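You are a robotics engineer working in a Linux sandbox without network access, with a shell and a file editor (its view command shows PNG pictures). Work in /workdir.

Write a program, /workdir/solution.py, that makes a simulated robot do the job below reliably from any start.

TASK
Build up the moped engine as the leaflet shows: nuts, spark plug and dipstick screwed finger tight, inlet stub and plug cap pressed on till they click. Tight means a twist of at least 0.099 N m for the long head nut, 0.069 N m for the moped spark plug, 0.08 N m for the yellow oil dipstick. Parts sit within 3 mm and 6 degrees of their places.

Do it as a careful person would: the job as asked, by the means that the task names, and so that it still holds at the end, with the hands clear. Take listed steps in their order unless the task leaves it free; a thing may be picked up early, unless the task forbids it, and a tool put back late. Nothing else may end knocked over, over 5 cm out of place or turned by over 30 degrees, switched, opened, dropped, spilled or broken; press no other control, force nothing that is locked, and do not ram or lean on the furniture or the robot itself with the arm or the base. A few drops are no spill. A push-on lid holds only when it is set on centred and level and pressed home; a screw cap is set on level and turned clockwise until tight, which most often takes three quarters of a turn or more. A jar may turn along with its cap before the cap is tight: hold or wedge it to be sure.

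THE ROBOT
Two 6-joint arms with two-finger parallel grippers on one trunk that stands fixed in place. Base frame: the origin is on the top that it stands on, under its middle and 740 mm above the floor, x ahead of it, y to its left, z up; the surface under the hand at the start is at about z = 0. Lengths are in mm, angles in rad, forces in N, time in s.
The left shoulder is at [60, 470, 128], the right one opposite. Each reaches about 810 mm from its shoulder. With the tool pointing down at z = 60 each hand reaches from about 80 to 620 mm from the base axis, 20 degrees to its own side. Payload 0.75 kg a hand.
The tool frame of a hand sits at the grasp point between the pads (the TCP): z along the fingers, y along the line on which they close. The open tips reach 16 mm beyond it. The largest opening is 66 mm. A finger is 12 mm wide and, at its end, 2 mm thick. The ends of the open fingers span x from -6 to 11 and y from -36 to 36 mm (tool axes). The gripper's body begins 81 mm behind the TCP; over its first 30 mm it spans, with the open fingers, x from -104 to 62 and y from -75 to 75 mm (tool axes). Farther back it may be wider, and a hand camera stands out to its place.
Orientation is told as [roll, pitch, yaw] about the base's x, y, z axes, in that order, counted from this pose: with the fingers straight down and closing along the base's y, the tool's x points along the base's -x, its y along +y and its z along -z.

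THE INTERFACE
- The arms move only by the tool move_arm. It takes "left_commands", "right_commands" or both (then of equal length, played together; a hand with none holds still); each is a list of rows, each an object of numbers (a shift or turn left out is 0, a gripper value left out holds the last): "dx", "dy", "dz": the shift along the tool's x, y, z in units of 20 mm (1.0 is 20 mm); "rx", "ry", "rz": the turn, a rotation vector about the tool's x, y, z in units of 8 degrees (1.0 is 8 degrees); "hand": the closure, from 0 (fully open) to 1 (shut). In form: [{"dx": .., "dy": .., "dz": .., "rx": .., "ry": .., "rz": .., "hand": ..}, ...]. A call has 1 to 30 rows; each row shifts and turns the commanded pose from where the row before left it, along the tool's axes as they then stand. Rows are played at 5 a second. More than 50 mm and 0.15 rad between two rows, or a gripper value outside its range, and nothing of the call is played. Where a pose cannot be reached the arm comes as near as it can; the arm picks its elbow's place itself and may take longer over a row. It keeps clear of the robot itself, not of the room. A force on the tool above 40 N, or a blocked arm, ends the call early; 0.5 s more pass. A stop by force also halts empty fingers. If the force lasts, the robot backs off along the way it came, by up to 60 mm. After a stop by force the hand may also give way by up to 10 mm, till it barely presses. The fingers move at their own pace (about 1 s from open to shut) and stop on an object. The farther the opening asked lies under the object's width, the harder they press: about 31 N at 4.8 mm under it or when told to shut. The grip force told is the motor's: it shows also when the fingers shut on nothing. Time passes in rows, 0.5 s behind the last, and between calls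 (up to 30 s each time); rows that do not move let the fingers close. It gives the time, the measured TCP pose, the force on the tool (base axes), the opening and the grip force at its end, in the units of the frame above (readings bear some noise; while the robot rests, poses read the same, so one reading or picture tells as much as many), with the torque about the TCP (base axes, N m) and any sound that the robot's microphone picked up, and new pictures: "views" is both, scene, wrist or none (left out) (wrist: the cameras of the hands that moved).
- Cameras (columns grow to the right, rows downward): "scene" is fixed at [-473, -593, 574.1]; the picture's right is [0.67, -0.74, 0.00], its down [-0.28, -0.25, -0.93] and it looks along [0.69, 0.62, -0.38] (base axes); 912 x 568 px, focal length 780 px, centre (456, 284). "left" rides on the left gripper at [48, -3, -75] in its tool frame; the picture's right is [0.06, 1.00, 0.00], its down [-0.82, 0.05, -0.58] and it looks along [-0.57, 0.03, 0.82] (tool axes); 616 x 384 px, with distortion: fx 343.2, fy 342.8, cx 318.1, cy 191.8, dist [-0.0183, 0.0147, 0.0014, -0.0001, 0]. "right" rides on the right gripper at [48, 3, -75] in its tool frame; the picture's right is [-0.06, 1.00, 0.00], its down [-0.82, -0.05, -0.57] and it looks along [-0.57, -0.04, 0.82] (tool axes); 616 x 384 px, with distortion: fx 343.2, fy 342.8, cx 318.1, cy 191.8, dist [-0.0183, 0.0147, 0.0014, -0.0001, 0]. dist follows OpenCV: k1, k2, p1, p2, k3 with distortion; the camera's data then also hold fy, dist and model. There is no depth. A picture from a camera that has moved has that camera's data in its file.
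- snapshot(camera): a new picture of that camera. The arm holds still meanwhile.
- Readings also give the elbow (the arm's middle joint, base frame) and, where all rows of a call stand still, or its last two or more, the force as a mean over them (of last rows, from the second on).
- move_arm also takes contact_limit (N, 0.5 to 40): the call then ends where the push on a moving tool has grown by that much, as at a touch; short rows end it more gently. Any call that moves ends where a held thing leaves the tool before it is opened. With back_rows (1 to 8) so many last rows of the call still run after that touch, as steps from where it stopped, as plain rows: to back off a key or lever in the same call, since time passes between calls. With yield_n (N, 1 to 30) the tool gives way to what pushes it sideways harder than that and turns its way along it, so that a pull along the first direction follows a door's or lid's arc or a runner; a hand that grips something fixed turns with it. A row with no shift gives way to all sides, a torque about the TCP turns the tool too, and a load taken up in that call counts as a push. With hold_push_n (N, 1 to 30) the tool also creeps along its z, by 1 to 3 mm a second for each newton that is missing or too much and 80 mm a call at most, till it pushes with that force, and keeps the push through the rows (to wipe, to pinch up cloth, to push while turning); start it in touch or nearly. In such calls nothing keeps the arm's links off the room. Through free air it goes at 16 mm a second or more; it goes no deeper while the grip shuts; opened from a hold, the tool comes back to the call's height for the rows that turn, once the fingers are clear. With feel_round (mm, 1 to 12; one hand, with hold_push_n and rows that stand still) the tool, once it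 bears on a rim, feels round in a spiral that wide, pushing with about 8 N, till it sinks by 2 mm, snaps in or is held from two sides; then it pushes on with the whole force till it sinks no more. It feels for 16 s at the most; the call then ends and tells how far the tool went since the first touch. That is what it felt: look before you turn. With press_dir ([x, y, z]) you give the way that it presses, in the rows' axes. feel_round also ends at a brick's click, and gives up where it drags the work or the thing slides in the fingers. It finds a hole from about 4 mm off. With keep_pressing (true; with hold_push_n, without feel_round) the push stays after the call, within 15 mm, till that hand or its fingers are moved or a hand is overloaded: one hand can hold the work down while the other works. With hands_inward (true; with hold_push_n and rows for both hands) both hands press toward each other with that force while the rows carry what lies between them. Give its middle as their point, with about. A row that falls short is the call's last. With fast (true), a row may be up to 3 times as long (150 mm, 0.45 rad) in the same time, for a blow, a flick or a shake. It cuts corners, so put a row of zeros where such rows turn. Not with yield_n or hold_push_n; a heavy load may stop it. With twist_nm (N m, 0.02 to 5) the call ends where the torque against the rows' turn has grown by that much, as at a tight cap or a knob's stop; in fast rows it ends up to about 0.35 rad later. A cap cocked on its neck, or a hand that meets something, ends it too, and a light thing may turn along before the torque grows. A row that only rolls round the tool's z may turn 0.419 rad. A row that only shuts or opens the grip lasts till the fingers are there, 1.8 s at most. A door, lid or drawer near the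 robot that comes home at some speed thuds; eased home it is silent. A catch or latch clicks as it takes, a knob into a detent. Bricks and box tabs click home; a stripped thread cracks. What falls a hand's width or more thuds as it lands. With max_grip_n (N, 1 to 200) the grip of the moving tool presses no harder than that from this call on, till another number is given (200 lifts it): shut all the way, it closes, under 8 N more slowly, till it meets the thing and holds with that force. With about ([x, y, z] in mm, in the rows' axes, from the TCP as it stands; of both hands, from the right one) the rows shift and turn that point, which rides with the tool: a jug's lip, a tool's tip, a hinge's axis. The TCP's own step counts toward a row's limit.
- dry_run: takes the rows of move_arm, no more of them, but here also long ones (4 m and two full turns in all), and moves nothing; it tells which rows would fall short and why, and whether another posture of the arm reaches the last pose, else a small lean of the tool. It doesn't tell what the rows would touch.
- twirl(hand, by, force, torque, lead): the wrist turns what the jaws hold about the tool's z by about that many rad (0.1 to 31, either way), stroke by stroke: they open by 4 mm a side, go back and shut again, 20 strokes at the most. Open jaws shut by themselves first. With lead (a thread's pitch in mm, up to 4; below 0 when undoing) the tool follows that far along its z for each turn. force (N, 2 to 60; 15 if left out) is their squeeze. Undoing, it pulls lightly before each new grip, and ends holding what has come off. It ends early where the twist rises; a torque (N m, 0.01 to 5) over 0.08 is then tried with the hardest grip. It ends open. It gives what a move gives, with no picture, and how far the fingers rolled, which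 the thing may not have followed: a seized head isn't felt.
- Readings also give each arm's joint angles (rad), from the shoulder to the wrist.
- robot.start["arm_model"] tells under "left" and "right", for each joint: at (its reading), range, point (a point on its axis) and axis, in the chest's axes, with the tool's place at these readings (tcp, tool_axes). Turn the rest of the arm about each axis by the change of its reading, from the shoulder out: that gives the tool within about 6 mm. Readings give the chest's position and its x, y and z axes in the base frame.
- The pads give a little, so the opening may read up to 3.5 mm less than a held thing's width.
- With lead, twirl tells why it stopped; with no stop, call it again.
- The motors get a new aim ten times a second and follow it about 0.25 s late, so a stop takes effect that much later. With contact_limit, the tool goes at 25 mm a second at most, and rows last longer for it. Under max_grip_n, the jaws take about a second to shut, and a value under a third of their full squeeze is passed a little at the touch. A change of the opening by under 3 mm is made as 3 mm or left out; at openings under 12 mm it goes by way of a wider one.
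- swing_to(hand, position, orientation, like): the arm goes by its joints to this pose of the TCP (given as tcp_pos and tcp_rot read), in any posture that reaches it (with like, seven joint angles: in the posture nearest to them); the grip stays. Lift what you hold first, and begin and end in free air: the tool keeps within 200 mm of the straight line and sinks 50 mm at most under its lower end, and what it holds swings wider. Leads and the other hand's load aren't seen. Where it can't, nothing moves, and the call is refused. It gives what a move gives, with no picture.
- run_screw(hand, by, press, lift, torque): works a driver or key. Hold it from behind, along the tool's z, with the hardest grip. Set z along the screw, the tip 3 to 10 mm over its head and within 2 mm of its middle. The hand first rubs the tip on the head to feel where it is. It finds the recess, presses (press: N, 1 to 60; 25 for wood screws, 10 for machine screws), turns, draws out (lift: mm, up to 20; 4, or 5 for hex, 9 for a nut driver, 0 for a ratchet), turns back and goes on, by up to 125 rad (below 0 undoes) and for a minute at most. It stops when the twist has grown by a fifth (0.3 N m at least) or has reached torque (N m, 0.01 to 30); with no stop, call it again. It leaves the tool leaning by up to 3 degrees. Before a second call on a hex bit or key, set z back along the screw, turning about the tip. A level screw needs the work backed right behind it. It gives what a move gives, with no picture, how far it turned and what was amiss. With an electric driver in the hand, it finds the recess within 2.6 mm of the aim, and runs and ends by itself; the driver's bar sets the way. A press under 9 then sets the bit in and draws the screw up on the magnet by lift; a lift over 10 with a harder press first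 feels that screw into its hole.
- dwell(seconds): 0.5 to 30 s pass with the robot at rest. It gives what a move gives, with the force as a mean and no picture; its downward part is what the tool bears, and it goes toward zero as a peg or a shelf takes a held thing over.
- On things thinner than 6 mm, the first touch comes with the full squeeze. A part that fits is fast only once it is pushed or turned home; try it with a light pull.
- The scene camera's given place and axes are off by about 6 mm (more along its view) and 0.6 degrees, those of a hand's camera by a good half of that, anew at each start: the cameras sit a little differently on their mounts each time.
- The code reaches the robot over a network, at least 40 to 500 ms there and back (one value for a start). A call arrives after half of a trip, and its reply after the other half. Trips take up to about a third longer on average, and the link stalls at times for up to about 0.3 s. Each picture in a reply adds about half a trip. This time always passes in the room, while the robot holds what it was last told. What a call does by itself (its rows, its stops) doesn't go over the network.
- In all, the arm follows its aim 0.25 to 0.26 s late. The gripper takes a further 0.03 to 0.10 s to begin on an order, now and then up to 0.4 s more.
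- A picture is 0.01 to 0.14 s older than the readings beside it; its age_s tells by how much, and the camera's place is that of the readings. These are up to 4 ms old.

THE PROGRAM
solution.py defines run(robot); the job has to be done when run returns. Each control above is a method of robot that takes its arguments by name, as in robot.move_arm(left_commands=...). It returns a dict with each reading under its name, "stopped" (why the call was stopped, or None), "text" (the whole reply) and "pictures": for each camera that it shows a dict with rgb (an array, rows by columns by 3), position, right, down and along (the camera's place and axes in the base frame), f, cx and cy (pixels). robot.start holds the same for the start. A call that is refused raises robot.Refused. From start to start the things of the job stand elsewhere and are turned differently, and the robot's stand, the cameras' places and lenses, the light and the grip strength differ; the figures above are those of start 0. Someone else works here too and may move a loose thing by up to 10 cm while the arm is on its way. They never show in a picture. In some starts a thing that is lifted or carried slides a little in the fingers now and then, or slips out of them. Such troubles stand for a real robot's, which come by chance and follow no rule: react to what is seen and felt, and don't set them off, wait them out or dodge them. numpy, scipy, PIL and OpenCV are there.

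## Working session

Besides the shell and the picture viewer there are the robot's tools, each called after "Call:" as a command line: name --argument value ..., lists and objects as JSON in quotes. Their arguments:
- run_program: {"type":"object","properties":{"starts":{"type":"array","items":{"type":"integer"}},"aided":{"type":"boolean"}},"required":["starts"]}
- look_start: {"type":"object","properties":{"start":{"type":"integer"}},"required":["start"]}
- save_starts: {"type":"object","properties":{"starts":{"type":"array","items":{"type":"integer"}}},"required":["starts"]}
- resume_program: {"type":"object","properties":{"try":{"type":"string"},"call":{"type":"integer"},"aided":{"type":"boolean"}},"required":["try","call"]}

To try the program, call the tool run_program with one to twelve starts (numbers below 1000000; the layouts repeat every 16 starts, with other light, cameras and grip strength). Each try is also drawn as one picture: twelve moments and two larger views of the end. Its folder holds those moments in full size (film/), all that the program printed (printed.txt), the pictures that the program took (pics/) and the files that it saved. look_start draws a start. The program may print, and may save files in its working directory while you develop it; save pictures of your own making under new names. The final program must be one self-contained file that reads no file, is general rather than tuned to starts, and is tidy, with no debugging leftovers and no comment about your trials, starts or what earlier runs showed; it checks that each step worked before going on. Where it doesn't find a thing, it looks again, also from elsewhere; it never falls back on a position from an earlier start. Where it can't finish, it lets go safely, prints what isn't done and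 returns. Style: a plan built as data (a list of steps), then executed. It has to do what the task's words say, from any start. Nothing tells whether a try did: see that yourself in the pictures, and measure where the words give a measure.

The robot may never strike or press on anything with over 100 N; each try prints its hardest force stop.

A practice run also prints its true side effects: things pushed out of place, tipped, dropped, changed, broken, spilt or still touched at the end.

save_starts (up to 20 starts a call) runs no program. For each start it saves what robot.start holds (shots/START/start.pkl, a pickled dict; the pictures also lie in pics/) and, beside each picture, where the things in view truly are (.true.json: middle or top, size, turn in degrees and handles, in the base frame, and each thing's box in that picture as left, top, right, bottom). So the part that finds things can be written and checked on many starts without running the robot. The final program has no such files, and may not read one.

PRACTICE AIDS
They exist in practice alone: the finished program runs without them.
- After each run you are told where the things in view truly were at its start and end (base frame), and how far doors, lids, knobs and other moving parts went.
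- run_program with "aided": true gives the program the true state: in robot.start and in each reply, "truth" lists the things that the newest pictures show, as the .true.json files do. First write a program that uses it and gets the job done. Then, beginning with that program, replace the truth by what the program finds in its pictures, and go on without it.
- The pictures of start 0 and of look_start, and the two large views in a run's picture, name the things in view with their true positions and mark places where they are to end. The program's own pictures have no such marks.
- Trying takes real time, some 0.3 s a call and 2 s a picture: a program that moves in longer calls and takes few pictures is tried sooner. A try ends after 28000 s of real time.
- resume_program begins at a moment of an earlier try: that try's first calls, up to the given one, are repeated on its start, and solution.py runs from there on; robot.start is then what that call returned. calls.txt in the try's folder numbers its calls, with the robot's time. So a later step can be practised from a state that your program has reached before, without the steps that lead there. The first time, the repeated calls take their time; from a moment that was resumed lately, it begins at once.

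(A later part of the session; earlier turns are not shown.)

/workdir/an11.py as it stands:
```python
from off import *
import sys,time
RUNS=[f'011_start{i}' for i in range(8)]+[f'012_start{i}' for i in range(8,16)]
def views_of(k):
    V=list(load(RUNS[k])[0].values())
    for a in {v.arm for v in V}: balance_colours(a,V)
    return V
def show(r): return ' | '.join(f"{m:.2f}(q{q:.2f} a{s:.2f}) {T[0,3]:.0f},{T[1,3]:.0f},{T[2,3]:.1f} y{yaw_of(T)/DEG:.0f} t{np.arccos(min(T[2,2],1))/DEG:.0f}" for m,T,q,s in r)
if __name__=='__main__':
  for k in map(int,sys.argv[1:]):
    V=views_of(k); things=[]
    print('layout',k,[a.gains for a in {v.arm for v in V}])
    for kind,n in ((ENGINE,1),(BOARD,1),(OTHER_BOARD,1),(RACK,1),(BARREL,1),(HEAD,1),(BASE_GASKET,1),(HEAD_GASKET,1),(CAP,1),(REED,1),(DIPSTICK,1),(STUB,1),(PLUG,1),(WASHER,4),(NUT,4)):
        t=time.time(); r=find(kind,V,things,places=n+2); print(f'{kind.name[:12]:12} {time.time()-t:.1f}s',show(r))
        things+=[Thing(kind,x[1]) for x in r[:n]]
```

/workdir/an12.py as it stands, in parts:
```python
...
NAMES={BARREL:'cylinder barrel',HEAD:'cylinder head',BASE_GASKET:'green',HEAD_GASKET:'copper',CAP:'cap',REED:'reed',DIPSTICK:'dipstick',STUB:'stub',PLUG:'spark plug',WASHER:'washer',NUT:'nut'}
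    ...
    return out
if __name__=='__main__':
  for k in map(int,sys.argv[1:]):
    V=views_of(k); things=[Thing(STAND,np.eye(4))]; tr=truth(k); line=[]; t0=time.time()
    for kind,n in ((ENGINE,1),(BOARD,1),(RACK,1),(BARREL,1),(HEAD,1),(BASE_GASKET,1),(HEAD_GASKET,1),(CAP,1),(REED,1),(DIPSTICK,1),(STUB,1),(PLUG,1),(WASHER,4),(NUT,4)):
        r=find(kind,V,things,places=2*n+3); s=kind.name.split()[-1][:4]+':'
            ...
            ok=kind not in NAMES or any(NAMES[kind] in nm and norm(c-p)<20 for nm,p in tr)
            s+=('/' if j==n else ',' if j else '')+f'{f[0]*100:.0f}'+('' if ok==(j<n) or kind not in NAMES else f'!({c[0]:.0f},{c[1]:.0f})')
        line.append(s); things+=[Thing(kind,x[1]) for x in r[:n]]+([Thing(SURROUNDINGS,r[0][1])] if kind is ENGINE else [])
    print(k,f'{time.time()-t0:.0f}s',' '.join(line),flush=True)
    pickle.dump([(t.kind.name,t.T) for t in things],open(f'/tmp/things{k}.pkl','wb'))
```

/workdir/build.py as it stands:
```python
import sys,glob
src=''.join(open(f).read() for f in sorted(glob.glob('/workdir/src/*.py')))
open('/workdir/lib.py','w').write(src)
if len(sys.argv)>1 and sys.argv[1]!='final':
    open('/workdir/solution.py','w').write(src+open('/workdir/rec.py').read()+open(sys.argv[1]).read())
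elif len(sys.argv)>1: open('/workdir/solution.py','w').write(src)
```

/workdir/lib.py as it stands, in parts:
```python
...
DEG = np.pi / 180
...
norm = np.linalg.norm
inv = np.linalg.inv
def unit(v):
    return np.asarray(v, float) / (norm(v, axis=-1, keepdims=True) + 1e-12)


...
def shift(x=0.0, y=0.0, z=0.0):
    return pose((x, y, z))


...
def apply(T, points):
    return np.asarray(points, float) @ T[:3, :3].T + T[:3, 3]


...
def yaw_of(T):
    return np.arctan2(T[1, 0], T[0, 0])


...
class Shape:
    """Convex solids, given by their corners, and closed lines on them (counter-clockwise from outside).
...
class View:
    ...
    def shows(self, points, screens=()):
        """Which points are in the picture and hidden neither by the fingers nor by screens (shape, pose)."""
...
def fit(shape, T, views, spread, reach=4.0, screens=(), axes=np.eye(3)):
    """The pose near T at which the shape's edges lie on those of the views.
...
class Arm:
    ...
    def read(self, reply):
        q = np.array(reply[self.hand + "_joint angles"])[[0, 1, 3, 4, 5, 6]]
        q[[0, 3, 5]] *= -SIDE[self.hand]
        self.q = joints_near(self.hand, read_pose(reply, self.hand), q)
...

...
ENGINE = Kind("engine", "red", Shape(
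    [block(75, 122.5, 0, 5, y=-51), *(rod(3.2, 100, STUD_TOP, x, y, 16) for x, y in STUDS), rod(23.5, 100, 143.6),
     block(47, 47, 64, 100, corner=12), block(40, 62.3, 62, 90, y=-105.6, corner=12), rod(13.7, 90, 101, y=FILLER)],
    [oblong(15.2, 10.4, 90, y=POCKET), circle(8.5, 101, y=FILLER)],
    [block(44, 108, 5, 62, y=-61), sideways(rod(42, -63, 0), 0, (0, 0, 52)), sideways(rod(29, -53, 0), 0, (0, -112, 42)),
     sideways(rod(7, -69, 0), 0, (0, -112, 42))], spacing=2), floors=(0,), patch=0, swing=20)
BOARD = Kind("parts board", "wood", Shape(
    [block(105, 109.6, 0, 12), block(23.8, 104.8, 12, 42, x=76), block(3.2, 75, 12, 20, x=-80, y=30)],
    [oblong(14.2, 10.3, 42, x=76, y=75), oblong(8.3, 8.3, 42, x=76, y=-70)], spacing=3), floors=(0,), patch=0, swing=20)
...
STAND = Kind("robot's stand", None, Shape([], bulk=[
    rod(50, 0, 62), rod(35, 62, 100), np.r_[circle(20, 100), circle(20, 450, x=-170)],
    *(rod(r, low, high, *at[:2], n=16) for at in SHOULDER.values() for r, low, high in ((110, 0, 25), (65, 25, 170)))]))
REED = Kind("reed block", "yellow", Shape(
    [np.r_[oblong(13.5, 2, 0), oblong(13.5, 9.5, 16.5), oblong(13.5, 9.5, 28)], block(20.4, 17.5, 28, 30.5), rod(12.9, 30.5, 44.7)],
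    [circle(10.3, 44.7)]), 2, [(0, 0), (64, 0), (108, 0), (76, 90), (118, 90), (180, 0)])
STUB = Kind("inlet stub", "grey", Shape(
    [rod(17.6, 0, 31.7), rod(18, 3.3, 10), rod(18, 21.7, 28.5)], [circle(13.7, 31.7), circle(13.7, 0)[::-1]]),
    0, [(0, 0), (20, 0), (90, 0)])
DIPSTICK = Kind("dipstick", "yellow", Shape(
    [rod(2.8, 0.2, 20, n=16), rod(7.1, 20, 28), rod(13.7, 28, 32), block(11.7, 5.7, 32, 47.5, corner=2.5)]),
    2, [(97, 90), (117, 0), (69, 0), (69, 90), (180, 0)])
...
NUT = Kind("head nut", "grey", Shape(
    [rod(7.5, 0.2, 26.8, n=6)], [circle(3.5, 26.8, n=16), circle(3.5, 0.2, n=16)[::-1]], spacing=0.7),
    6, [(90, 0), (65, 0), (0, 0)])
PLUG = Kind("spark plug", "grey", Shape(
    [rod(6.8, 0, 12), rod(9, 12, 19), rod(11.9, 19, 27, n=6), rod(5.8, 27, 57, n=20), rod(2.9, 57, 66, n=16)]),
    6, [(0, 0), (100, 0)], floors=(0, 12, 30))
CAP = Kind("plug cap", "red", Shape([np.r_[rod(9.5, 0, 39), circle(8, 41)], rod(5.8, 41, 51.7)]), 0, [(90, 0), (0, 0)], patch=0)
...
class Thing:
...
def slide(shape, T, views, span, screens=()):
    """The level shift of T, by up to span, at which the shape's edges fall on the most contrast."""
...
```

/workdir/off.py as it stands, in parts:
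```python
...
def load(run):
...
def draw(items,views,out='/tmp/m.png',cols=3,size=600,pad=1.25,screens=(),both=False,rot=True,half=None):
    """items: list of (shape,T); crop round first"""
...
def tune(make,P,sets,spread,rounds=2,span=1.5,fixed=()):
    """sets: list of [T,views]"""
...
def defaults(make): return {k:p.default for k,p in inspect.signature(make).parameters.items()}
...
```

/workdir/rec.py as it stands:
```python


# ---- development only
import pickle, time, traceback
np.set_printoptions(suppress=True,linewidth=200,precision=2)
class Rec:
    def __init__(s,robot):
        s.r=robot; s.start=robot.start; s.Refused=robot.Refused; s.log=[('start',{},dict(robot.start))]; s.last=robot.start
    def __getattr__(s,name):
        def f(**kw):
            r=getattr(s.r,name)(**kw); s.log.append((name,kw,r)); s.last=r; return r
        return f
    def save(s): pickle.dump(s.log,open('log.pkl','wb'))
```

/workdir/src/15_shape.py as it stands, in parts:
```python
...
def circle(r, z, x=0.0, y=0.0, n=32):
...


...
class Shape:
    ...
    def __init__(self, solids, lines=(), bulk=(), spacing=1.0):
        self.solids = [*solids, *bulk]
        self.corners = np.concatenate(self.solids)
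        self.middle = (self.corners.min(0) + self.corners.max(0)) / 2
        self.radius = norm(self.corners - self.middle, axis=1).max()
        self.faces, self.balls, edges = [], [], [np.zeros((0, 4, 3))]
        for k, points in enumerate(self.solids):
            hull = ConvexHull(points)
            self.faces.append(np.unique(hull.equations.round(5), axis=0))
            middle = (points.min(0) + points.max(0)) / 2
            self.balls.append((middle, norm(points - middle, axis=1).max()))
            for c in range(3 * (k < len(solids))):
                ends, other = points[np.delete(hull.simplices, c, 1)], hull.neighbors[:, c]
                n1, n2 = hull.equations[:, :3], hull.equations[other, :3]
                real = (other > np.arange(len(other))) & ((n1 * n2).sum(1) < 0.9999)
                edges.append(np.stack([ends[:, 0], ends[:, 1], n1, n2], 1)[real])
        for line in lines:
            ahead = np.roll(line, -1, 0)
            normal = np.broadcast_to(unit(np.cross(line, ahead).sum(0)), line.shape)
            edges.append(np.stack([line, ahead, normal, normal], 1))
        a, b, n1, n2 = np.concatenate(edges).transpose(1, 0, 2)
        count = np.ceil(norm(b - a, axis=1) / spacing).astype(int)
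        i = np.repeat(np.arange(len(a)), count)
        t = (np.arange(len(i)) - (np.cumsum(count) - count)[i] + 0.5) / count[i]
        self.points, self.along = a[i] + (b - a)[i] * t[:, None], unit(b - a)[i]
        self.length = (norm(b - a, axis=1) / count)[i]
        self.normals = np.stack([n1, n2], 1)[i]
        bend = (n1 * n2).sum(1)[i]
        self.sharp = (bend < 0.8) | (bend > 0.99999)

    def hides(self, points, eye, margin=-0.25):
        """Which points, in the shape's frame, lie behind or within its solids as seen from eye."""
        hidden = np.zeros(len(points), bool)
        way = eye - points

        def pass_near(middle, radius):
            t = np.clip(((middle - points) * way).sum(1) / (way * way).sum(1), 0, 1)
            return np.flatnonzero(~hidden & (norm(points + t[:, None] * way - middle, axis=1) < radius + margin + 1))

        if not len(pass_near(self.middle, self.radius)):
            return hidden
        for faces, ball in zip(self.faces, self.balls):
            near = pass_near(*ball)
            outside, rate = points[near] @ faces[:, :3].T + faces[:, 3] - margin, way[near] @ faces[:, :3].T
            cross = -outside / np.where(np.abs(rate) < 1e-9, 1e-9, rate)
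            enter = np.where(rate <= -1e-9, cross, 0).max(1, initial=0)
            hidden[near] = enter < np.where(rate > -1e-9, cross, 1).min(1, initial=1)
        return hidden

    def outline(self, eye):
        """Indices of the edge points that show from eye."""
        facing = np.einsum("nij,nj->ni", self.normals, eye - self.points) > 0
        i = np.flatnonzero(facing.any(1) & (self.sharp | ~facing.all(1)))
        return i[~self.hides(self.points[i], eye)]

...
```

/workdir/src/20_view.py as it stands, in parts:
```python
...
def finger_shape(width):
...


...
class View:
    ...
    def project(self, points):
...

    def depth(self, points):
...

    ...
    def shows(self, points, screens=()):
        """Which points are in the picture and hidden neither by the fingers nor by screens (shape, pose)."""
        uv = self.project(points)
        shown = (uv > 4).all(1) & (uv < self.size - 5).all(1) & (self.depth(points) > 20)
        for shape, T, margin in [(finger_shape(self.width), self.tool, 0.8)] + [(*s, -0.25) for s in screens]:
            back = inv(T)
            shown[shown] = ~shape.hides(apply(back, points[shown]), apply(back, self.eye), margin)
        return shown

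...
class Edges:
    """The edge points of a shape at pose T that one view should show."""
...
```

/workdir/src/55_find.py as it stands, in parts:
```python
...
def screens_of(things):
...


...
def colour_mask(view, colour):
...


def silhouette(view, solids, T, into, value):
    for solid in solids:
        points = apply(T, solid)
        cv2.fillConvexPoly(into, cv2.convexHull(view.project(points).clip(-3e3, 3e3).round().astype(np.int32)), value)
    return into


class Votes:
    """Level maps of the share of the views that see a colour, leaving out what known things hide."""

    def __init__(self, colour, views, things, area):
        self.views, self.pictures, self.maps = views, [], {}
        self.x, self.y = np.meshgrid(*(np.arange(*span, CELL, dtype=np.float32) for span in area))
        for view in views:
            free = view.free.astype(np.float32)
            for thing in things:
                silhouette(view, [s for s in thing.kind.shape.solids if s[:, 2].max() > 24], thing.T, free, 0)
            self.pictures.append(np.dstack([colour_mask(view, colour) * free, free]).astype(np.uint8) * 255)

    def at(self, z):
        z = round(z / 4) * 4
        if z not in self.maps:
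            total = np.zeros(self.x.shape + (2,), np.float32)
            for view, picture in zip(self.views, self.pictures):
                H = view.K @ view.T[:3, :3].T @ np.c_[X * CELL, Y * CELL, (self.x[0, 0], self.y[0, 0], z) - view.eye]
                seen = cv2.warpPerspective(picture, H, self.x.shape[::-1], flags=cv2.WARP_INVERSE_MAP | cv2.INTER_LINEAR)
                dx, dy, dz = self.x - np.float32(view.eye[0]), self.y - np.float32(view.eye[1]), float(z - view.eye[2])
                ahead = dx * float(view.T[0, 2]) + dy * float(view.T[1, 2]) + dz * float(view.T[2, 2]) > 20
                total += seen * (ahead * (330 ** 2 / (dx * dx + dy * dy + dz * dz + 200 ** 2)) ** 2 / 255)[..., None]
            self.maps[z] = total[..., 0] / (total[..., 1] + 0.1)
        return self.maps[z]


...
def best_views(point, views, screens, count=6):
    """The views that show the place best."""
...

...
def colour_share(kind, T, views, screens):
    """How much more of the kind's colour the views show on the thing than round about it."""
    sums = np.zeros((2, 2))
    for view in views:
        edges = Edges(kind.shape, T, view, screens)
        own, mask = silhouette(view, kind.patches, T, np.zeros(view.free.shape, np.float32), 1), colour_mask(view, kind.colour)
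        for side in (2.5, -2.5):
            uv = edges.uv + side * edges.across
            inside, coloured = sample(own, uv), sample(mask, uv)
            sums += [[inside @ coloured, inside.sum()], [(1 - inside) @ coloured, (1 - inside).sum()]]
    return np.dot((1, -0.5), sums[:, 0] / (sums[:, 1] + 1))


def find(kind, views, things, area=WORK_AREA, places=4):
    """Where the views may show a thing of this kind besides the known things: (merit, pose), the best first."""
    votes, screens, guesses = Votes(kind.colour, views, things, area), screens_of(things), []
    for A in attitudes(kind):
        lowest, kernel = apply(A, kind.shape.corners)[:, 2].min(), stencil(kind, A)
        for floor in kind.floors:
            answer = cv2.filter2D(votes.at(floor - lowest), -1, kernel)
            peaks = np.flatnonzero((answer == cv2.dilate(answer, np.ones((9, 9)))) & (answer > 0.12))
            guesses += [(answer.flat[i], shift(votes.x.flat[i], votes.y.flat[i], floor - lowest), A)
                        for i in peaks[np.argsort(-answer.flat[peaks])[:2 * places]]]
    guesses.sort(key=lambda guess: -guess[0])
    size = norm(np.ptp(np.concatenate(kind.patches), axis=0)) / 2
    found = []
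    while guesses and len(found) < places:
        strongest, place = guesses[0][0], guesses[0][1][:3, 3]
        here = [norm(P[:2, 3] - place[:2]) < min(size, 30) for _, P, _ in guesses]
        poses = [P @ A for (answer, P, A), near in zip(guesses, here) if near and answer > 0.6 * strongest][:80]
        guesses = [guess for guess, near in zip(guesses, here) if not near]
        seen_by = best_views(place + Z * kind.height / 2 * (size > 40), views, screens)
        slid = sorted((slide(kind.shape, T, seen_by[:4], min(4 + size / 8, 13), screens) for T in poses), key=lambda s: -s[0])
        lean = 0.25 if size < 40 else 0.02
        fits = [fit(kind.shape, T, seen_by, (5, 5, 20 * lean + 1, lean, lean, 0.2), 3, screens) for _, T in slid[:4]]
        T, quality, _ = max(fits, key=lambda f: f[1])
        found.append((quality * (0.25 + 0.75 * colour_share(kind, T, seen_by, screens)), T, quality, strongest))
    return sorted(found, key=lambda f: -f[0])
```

```bash
cd /workdir; python3 - <<'E'
s=open('src/15_shape.py').read()
a=s.index("        hidden = np.zeros(len(points), bool)"); b=s.index("    def outline")
s=s[:a]+'''        hidden = np.zeros(len(points), bool)
        way, offsets = eye - points, eye - self.centres
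        squares, along = np.einsum("ni,ni->n", way, way)[:, None], way @ offsets.T
        t = np.clip(along / squares, 0, 1)
        passes = (offsets ** 2).sum(1) + t * (t * squares - 2 * along) < (self.radii + margin + 1) ** 2
        for k in np.flatnonzero(passes.any(0)):
            near, faces = np.flatnonzero(passes[:, k] & ~hidden), self.faces[k]
            outside, rate = faces[:, :3] @ points[near].T + (faces[:, 3:] - margin), faces[:, :3] @ way[near].T
            cross = -outside / np.where(np.abs(rate) < 1e-9, 1e-9, rate)
            enter = np.where(rate <= -1e-9, cross, 0).max(0, initial=0)
            hidden[near] = enter < np.where(rate > -1e-9, cross, 1).min(0, initial=1)
        return hidden

'''+s[b:]
s=s.replace("self.faces, self.balls, edges = [], [], [np.zeros((0, 4, 3))]","""self.centres = np.array([(solid.min(0) + solid.max(0)) / 2 for solid in self.solids])
        self.radii = np.array([norm(solid - centre, axis=1).max() for solid, centre in zip(self.solids, self.centres)])
        self.faces, edges = [], [np.zeros((0, 4, 3))]""")
s=s.replace("""            middle = (points.min(0) + points.max(0)) / 2
            self.balls.append((middle, norm(points - middle, axis=1).max()))
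""","")
open('src/15_shape.py','w').write(s)
s=open('src/20_view.py').read()
a=s.index("        for shape, T, margin in [(finger_shape"); b=s.index("        return shown")
s=s[:a]+'''        if not shown.any():
            return shown
        middle = points[shown].mean(0)
        size, sight = norm(points[shown] - middle, axis=1).max(), unit(middle - self.eye)
        for shape, T, margin in [(finger_shape(self.width), self.tool, 0.8)] + [(*s, -0.25) for s in screens]:
            offset = apply(T, shape.middle) - self.eye
            if offset @ offset - (offset @ sight) ** 2 < (size + shape.radius) ** 2:
                back = inv(T)
                shown[shown] = ~shape.hides(apply(back, points[shown]), apply(back, self.eye), margin)
'''+s[b:]
open('src/20_view.py','w').write(s)
s=open('an12.py').read()
s=s.replace("line=[];","line=[]; crops=[];").replace("            s+=('/'","            if kind in (CAP,STUB,PLUG,NUT): crops.append(crop(kind,f,V,things,j<n))\n            s+=('/'")
s=s.replace("    pickle.dump([(t.kind","    cv2.imwrite(f'/tmp/crops{k}.png',np.hstack((crops+[crops[0]*0]*11)[:11])[:,:,::-1])\n    pickle.dump([(t.kind")
s=s.replace("if __name__","""def crop(kind,f,V,things,good,size=160):
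    T=f[1]; c=apply(T,kind.shape.middle); v=(best_views(c,V,screens_of(things)) or V)[0]; uv=v.project(c); sc=size/2/(38*v.f/v.depth(c))
    M=np.array([[sc,0,size/2-sc*uv[0]],[0,sc,size/2-sc*uv[1]]]); im=(255*(cv2.warpAffine(v.rgb,M,(size,size),flags=cv2.INTER_CUBIC)/255.)**.7).astype(np.uint8)
    for p in Edges(kind.shape,T,v,screens_of(things)).uv[::3]@M[:,:2].T+M[:,2]: cv2.circle(im,(int(p[0]),int(p[1])),0,(255,0,255))
    im=im[::-1,::-1].copy(); cv2.putText(im,f'{kind.name.split()[-1]} {f[0]*100:.0f} q{f[2]*100:.0f} a{f[3]*100:.0f}',(2,12),0,.42,(0,255,0) if good else (255,255,0)); return im
if __name__""")
open('an12.py','w').write(s)
s=open('src/55_find.py').read()
s=s.replace("if near and answer > 0.6 * strongest][:80]","if near and answer > 0.7 * strongest][:40]").replace("seen_by[:4], min","seen_by[:3], min").replace("in slid[:4]]","in slid[:3]]")
s=s.replace("while guesses and len(found) < places:","while guesses and len(found) < places and guesses[0][0] > (found[0][3] * 0.4 if found else 0):")
open('src/55_find.py','w').write(s)
E
python3 build.py; export OMP_NUM_THREADS=1 OPENBLAS_NUM_THREADS=1; (python3 an12.py 0 1 2 3 4 5 6 7 > /tmp/o1 2>&1 & python3 an12.py 8 9 10 11 12 13 14 15 > /tmp/o2 2>&1; wait); cat /tmp/o1 /tmp/o2; python3 -c "
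import cv2,numpy as np
cv2.imwrite('/tmp/m.png',np.vstack([cv2.imread(f'/tmp/crops{k}.png') for k in range(8)]));cv2.imwrite('/tmp/m2.png',np.vstack([cv2.imread(f'/tmp/crops{k}.png') for k in range(8,16)]))"
```

```text
0 34s engi:25/12 boar:59/25 rack:54/40 barr:65/17 head:55/4 gask:58 gask:58 cap:72!(283,-204)/32 bloc:59/14 dips:75 stub:52/33 plug:26!(311,340)/26 wash:71,70,69,69/38 nut:60,46,42!(380,290),42/40!(305,-244)
1 35s engi:28/14 boar:47/29 rack:52/38 barr:62/16 head:65 gask:60 gask:54 cap:69!(402,-108)/29 bloc:61/17 dips:58/21 stub:41/32 plug:31!(349,303)/28 wash:65,65,62,59 nut:47,45!(432,261),44,40/40!(154,-8)
2 46s engi:28/13 boar:54/30 rack:51/27 barr:57/20 head:52/16 gask:53 gask:49 cap:68!(373,-137)/40 bloc:60/33 dips:69 stub:58/31 plug:29!(330,250)/26 wash:74,73,63,63/18 nut:52,51,48,47/47
3 45s engi:29/14 boar:54/29 rack:54/40 barr:65/15 head:51/10 gask:61 gask:54 cap:81!(148,-69)/37 bloc:58/19 dips:75 stub:44/34 plug:41!(124,105)/26 wash:71,70,61,60/27 nut:54,42,42,42!(112,46)/41!(315,-343)
4 46s engi:28 boar:54/28 rack:53/38 barr:68/12 head:54/8 gask:60 gask:57 cap:82/29 bloc:55/18 dips:75 stub:50!(210,-89)/49 plug:36!(294,259)/35 wash:70!(225,-151),69,68,64/13 nut:69,58,57,43!(350,250)/41!(79,-170)
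5 48s engi:26/13 boar:57/30 rack:54/42 barr:65/18 head:56/8 gask:60 gask:57 cap:73!(170,-130)/33 bloc:55/20 dips:71 stub:56/30 plug:30!(184,312)/25 wash:69,67,65,60/24 nut:59,58,50,40/37
6 50s engi:28/12 boar:54/34 rack:53/33 barr:68/16 head:54/9 gask:57 gask:55 cap:85!(270,-324)/35 bloc:61/26 dips:71 stub:44/35 plug:23!(432,13)/22 wash:73,72,60,58/15 nut:73,53,43,41!(434,46)/38!(468,-230)
7 34s engi:28/12 boar:52/29 rack:60/26 barr:71/68!(349,402) head:60 gask:59 gask:60 cap:70!(153,-128)/34 bloc:66/19 dips:68 stub:48/34 plug:27!(135,326)/26 wash:67,59,56,56/14 nut:56,47,45!(116,264),44/41!(307,-131)
8 35s engi:30/15 boar:59/31 rack:57/34 barr:71/16 head:57/7 gask:57 gask:55 cap:59!(426,-324)/36 bloc:60/24 dips:75 stub:57/34 plug:34!(355,306)/27 wash:72,70,62,60/16 nut:52,48,42,33/30
9 40s engi:28/12 boar:60/26 rack:62/30 barr:73/20 head:53/19 gask:59 gask:60 cap:59!(190,43)/55 bloc:42/14 dips:73 stub:54/38 plug:32!(308,412)/20 wash:72,69,68,67/14 nut:63!(361,403),58,48,45/43!(322,-43)
10 43s engi:26 boar:51/24 rack:53/25 barr:65/15 head:56/14 gask:57 gask:56 cap:73!(405,-46)/33 bloc:54/29 dips:63/21 stub:52/40 plug:29!(277,306)/26 wash:66,66,62,57/25 nut:59,48,47!(308,231),47!(450,-165)/43!(52,-64)
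11 47s engi:31/15 boar:58/26 rack:58/28 barr:68!(124,60)/27!(133,64) head:62/13 gask:60 gask:61 cap:74!(165,-271)/38 bloc:67/15 dips:76 stub:64/32 plug:30!(340,285)/27 wash:70,69,65,60/17 nut:61!(386,227),53,47,42/38!(167,-39)
12 43s engi:27/11 boar:60/25 rack:63/26 barr:63/19 head:54 gask:56 gask:58 cap:66!(133,-4)/37 bloc:24/21 dips:68 stub:47/40 plug:27!(321,360)/26 wash:71,70,68,67/29 nut:59!(348,367),53,47,38/36
13 53s engi:27/14 boar:56/28 rack:55/25 barr:63/22 head:56/20 gask:55 gask:53 cap:63!(452,-226)/32 bloc:61/36 dips:70/36 stub:57/36 plug:32!(286,275)/22 wash:72,67,66,62/31 nut:56,46!(244,231),44,39!(266,317)/38!(192,-101)
14 43s engi:27/12 boar:59/30 rack:65/26 barr:72/19 head:61 gask:59 gask:59 cap:63!(413,-66)/34 bloc:63/26 dips:71/18 stub:53/34 plug:30!(298,355)/23 wash:69,68,66,64/22 nut:69,51,45,36/29
15 34s engi:24/12 boar:53/24 rack:58/44 barr:55/21 head:65/12 gask:61 gask:54 cap:68/31 bloc:46/23 dips:64 stub:51/41 plug:33!(379,292)/31 wash:63,59,59,54!(224,-226)/14 nut:46,38,37,36/22
```

View /tmp/m.png

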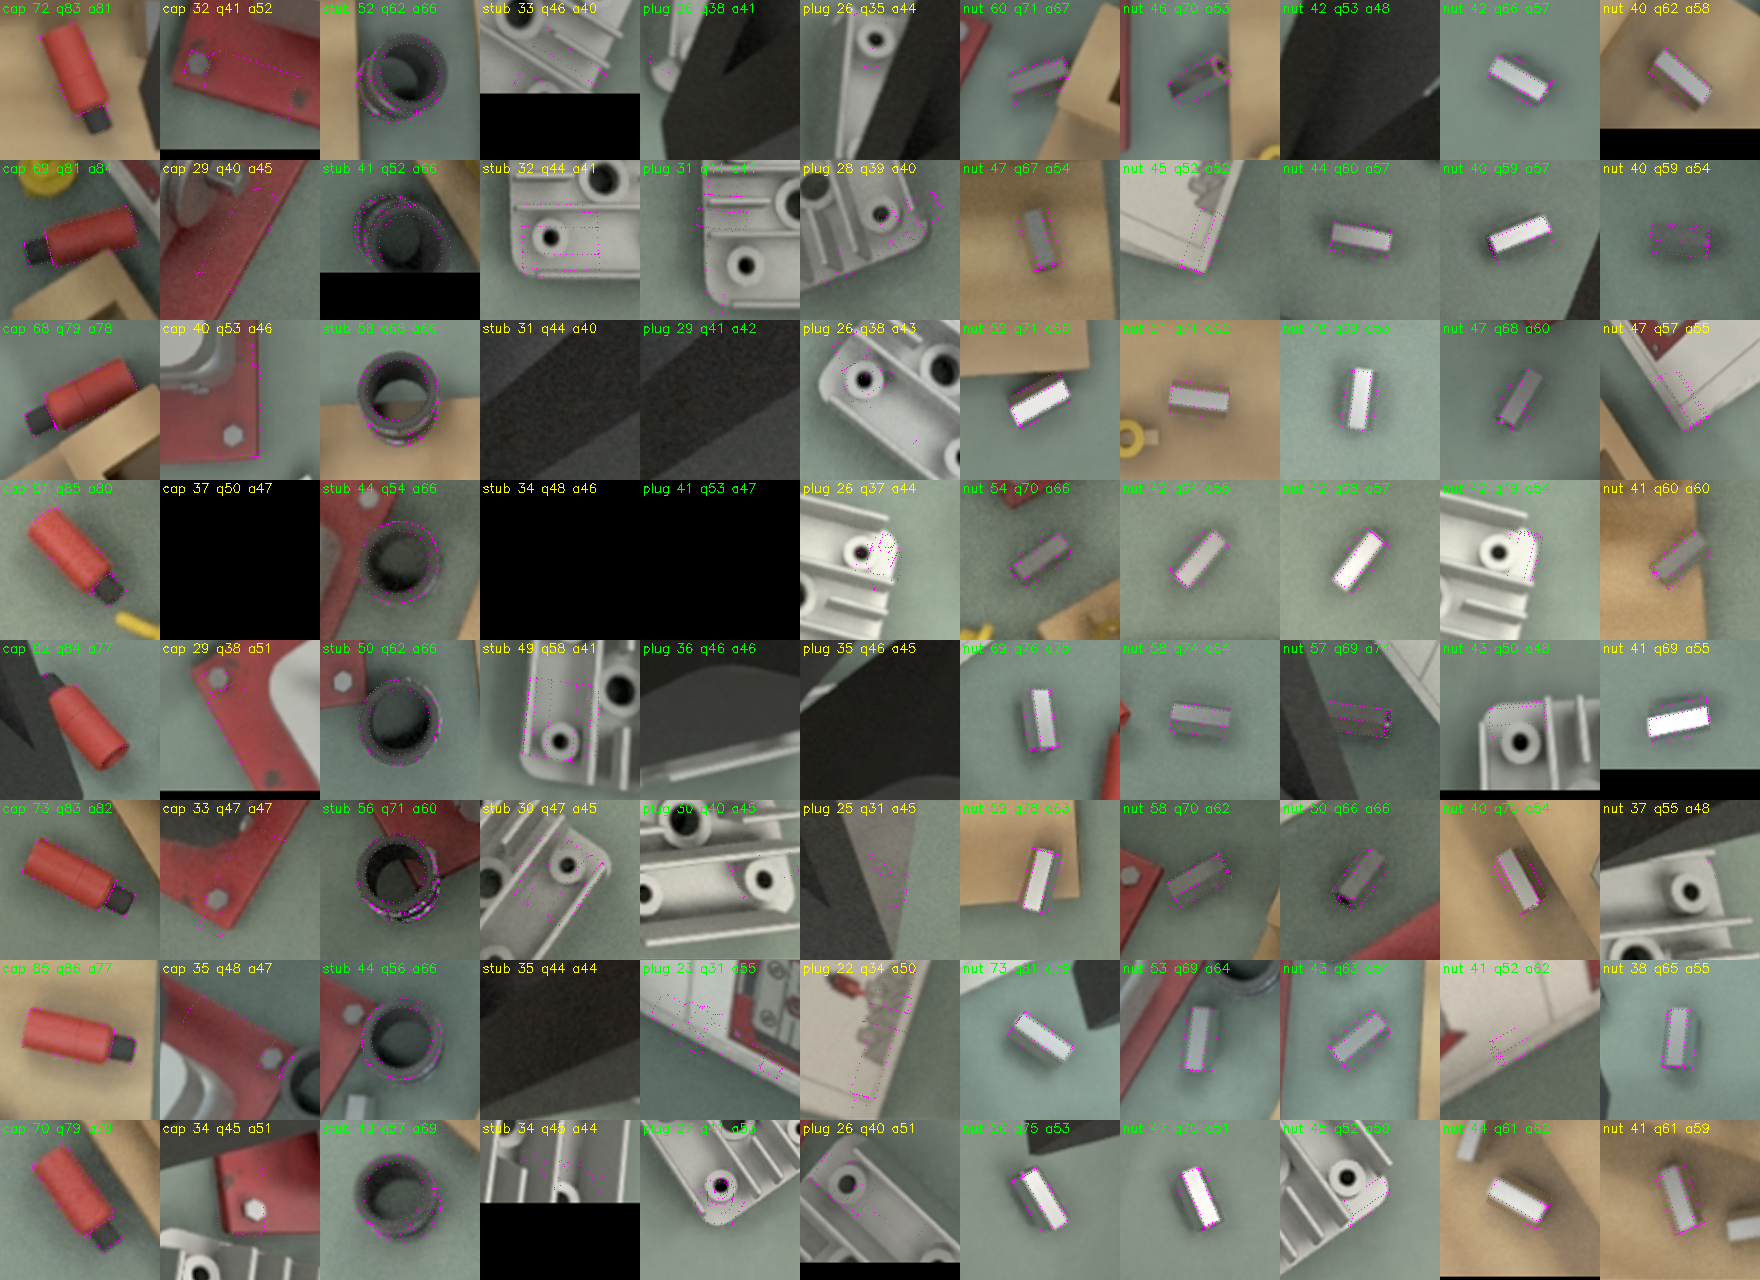

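```bash
cd /workdir; python3 - <<'E'
s=open('src/55_find.py').read()
a=s.index("        for view in views:\n            free = view.free"); b=s.index("    def at(self, z)")
s=s[:a]+'''        solids = [(999 if thing.kind.colour == colour else corners[:, 2].max(), corners)
                  for thing in things for corners in (apply(thing.T, solid) for solid in thing.kind.shape.solids)]
        solids.sort(key=lambda solid: solid[0])
        for view in views:
            tops = np.full(view.free.shape, -99, np.int16)
            for top, corners in solids:
                paint(view, corners, tops, top)
            tops[view.free == 0] = 999
            self.pictures.append((colour_mask(view, colour).astype(np.uint8), cv2.dilate(tops, np.ones((5, 5)))))

'''+s[b:]
s=s.replace('''            for view, picture in zip(self.views, self.pictures):
''','''            for view, (coloured, tops) in zip(self.views, self.pictures):
                free = np.uint8(tops < z + 10) * 255
                picture = cv2.merge([coloured * free, free])
''')
a=s.index("def silhouette("); b=s.index("class Votes")
s=s[:a]+'''def paint(view, corners, picture, value):
    """Fills the outline of a convex solid, as the view shows it, into the picture."""
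    if view.depth(corners).max() > 20:
        outline = cv2.convexHull(view.project(corners).clip(-2e4, 2e4).round().astype(np.int32))
        cv2.fillConvexPoly(picture, outline, float(value))


'''+s[b:]
s=s.replace('''        own, mask = silhouette(view, kind.patches, T, np.zeros(view.free.shape, np.float32), 1), colour_mask(view, kind.colour)
''','''        own, mask = np.zeros(view.free.shape, np.float32), colour_mask(view, kind.colour)
        for solid in kind.patches:
            paint(view, apply(T, solid), own, 1)
''')
s=s.replace("""        T, quality, _ = max(fits, key=lambda f: f[1])
""","""        T, quality, pixels = max(fits, key=lambda f: f[1])
        quality *= pixels / (pixels + 30)
""")
open('src/55_find.py','w').write(s)
s=open('an12.py').read()
s=s.replace("(REED,1),(DIPSTICK,1)","(DIPSTICK,1),(REED,1)").replace("(CAP,STUB,PLUG,NUT): crops","(REED,STUB,PLUG,NUT): crops").replace("or kind not in NAMES else","or kind not in NAMES or kind is CAP else")
open('an12.py','w').write(s)
E
python3 build.py; export OMP_NUM_THREADS=1 OPENBLAS_NUM_THREADS=1; (python3 an12.py 0 1 2 3 4 5 6 7 > /tmp/o1 2>&1 & python3 an12.py 8 9 10 11 12 13 14 15 > /tmp/o2 2>&1; wait); cat /tmp/o1 /tmp/o2; python3 -c "
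import cv2,numpy as np
cv2.imwrite('/tmp/m.png',np.vstack([cv2.imread(f'/tmp/crops{k}.png') for k in range(8)]));cv2.imwrite('/tmp/m2.png',np.vstack([cv2.imread(f'/tmp/crops{k}.png') for k in range(8,16)]))"
```

```text
0 39s engi:25/12 boar:59/25 rack:54/40 barr:65/15 head:54/5 gask:58 gask:57 cap:70 dips:73/23 bloc:58 stub:51/14 plug:57/14 wash:68,67,66,66 nut:58,44,40,39/18
1 29s engi:28/14 boar:47/29 rack:52/38 barr:62/16 head:64/0 gask:60 gask:54 cap:67 dips:57/21 bloc:61 stub:41/12 plug:47/23 wash:62,62,59,56 nut:44,43,39,38/22
2 33s engi:28/13 boar:54/28 rack:51/27 barr:57/24 head:52/19 gask:52 gask:49 cap:66 dips:68/32 bloc:59/30 stub:58/23 plug:52/19 wash:71,70,61,60 nut:50,49,46,46/45
3 29s engi:29/14 boar:54/25 rack:54/40 barr:65/15 head:51/8 gask:61 gask:54 cap:74 dips:73/26 bloc:57 stub:44/18 plug:60/25 wash:68,67,58,57 nut:52,41,41,39/22
4 29s engi:28 boar:54/28 rack:53/38 barr:67/11 head:54/8 gask:59 gask:56 cap:79 dips:74/22 bloc:54 stub:49!(210,-89)/13 plug:57/25 wash:67!(225,-151),66,65,61 nut:67,56,55,39/18
5 32s engi:26/13 boar:57/23 rack:53/42 barr:65/18 head:56/6 gask:59 gask:56 cap:71 dips:70/20 bloc:54 stub:55/14 plug:59/20 wash:66,64,62,57 nut:57,51,49,40/34
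6 33s engi:27/11 boar:54/22 rack:52/26 barr:67/16 head:54/9 gask:56 gask:55 cap:82 dips:67/22 bloc:60 stub:44/21 plug:53/20 wash:70,69,58,54 nut:71,51,42,37/34
7 29s engi:28/12 boar:52/20 rack:60/39 barr:71/67!(349,402) head:60/0 gask:58 gask:58 cap:68 dips:67/19 bloc:65 stub:47/19 plug:52/11 wash:64,57,54,53 nut:53,45,43,40/23
8 37s engi:30/15 boar:58/25 rack:56/30 barr:70/18 head:57/0 gask:57 gask:55 cap:56 dips:73/24 bloc:59/16 stub:57/26 plug:56/15 wash:69,67,59,57 nut:50,47,38,32/25!(50,-219)
9 35s engi:28/12 boar:60/16 rack:62/46 barr:72/20 head:52/18 gask:58 gask:59 cap:57 dips:71/24 bloc:43/11 stub:53/19 plug:55/26 wash:69,66,65,64 nut:56,48,44,41/31
10 32s engi:26 boar:51/20 rack:53/40 barr:65/17 head:56/14 gask:57 gask:55 cap:71 dips:62/22 bloc:53 stub:51/26 plug:57/19 wash:63,63,60,54 nut:57,47,42!(451,-164),41/36!(151,-1)
11 31s engi:31/15 boar:58/24 rack:58/27 barr:67!(124,60)/23 head:61/13 gask:60 gask:60 cap:71 dips:75/24 bloc:66 stub:63/24 plug:60/21 wash:67,66,62,57 nut:51,45,40,35/25
12 31s engi:27/11 boar:59/25 rack:62/32 barr:62/22 head:54 gask:55 gask:56 cap:62 dips:66/24 bloc:23/11 stub:47/10 plug:55/21 wash:68,67,65,64 nut:51,46,37,37!(362,16)/35!(437,-174)
13 39s engi:27/14 boar:56/23 rack:55/40 barr:62/23 head:56/20 gask:55 gask:52 cap:61/23 dips:68/34 bloc:60/29 stub:57/26 plug:55/20 wash:68,64,63,59 nut:53,43,37,37/30
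14 29s engi:27/12 boar:58/24 rack:64/23 barr:71/19 head:61 gask:57 gask:58 cap:61 dips:70/26 bloc:62 stub:52/15 plug:57/14 wash:66,65,64,61 nut:66,50,41,35/19
15 28s engi:24/12 boar:53/25 rack:57/44 barr:55/21 head:65/16 gask:59 gask:53 cap:65 dips:63/20 bloc:46 stub:51/15 plug:48/18 wash:60,57,57,51!(224,-226) nut:44,37,36,33/29
```

View /tmp/m2.png

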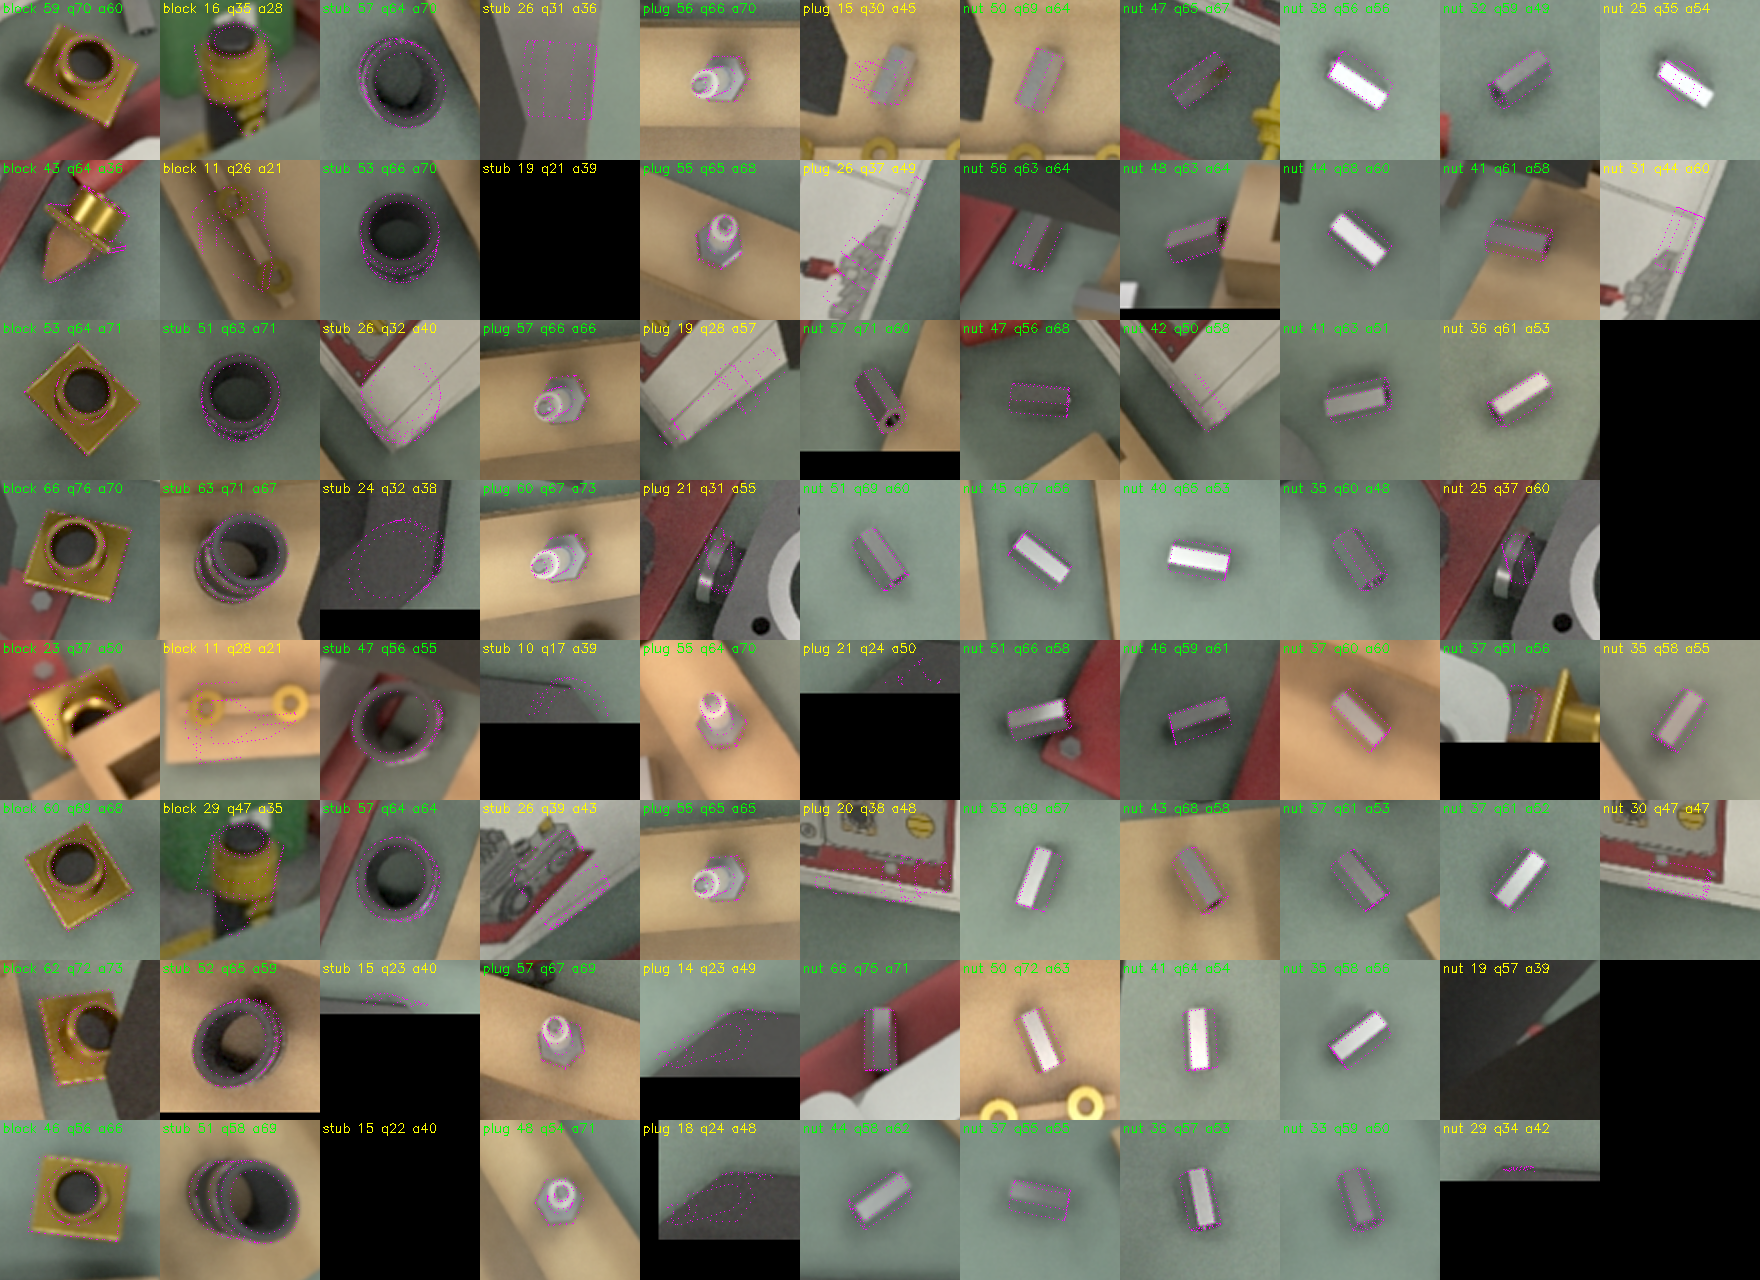

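```bash
cd /workdir; cat > /tmp/a.py <<'E'
from an11 import *
KN={k.name:k for k in vars(lib).values() if isinstance(k,Kind)}
def leaf(h=213,bx=152,bz=264,z0=0): return Shape([np.array([(b+d,y,z) for b,z in ((0,z0),(bx,bz)) for d in (0,3) for y in (h,-h)])],spacing=4)
sets=[]
for k in range(16):
    V=views_of(k); th=[Thing(KN[n],T) for n,T in pickle.load(open(f'/tmp/things{k}.pkl','rb'))]; E=th[1].T
    sc=screens_of([t for t in th if t.kind in(ENGINE,BOARD)]); T=E@shift(141,-51); vs=[v for v in V if v.shows(apply(T,leaf().points),sc).mean()>0.15]
    s,T=slide(leaf(),T,vs,20,sc); T,q,n=fit(leaf(),T,vs,(5,5,2,.01,.01,.03),4,sc)
    print(k,len(vs),'E',E[:3,3],round(yaw_of(E)/DEG,1),'rel',(inv(E)@T)[:3,3],round(yaw_of(inv(E)@T)/DEG,1),round(q,2))
    if k in(0,14): sets.append([T,vs])
tune(leaf,defaults(leaf),sets,(5,5,1,.005,.005,.03),rounds=3,span=6)
V=views_of(11); draw([(Shape(STAND.shape.solids,spacing=3),np.eye(4))],[V[i] for i in (4,5,18,19,20,0)],size=600,half=900)
ims=[]
for i in (4,20,19,0):
    v=V[i]; im=(255*(v.rgb/255.)**.6).astype(np.uint8)
    for s in STAND.shape.solids: cv2.polylines(im,[cv2.convexHull(v.project(s).clip(-2e4,2e4).astype(np.int32))],True,(255,0,255))
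    ims.append(im[::-1,::-1])
cv2.imwrite('/tmp/m.png',np.vstack([np.hstack(ims[:2]),np.hstack(ims[2:])])[:,:,::-1])
E
python3 /tmp/a.py
```

```text
Traceback (most recent call last):
  File "/tmp/a.py", line 8, in <module>
    s,T=slide(leaf(),T,vs,20,sc); T,q,n=fit(leaf(),T,vs,(5,5,2,.01,.01,.03),4,sc)
        ~~~~~^^^^^^^^^^^^^^^^^^^
  File "/workdir/off.py", line 67, in slide
    g=np.arange(-span,span+.1,step); G=np.stack(np.meshgrid(g,g),-1).reshape(-1,2); G=np.c_[G,np.zeros(len(G))]
ValueError: setting an array element with a sequence. The requested array has an inhomogeneous shape after 2 dimensions. The detected shape was (2, 2) + inhomogeneous part.
```

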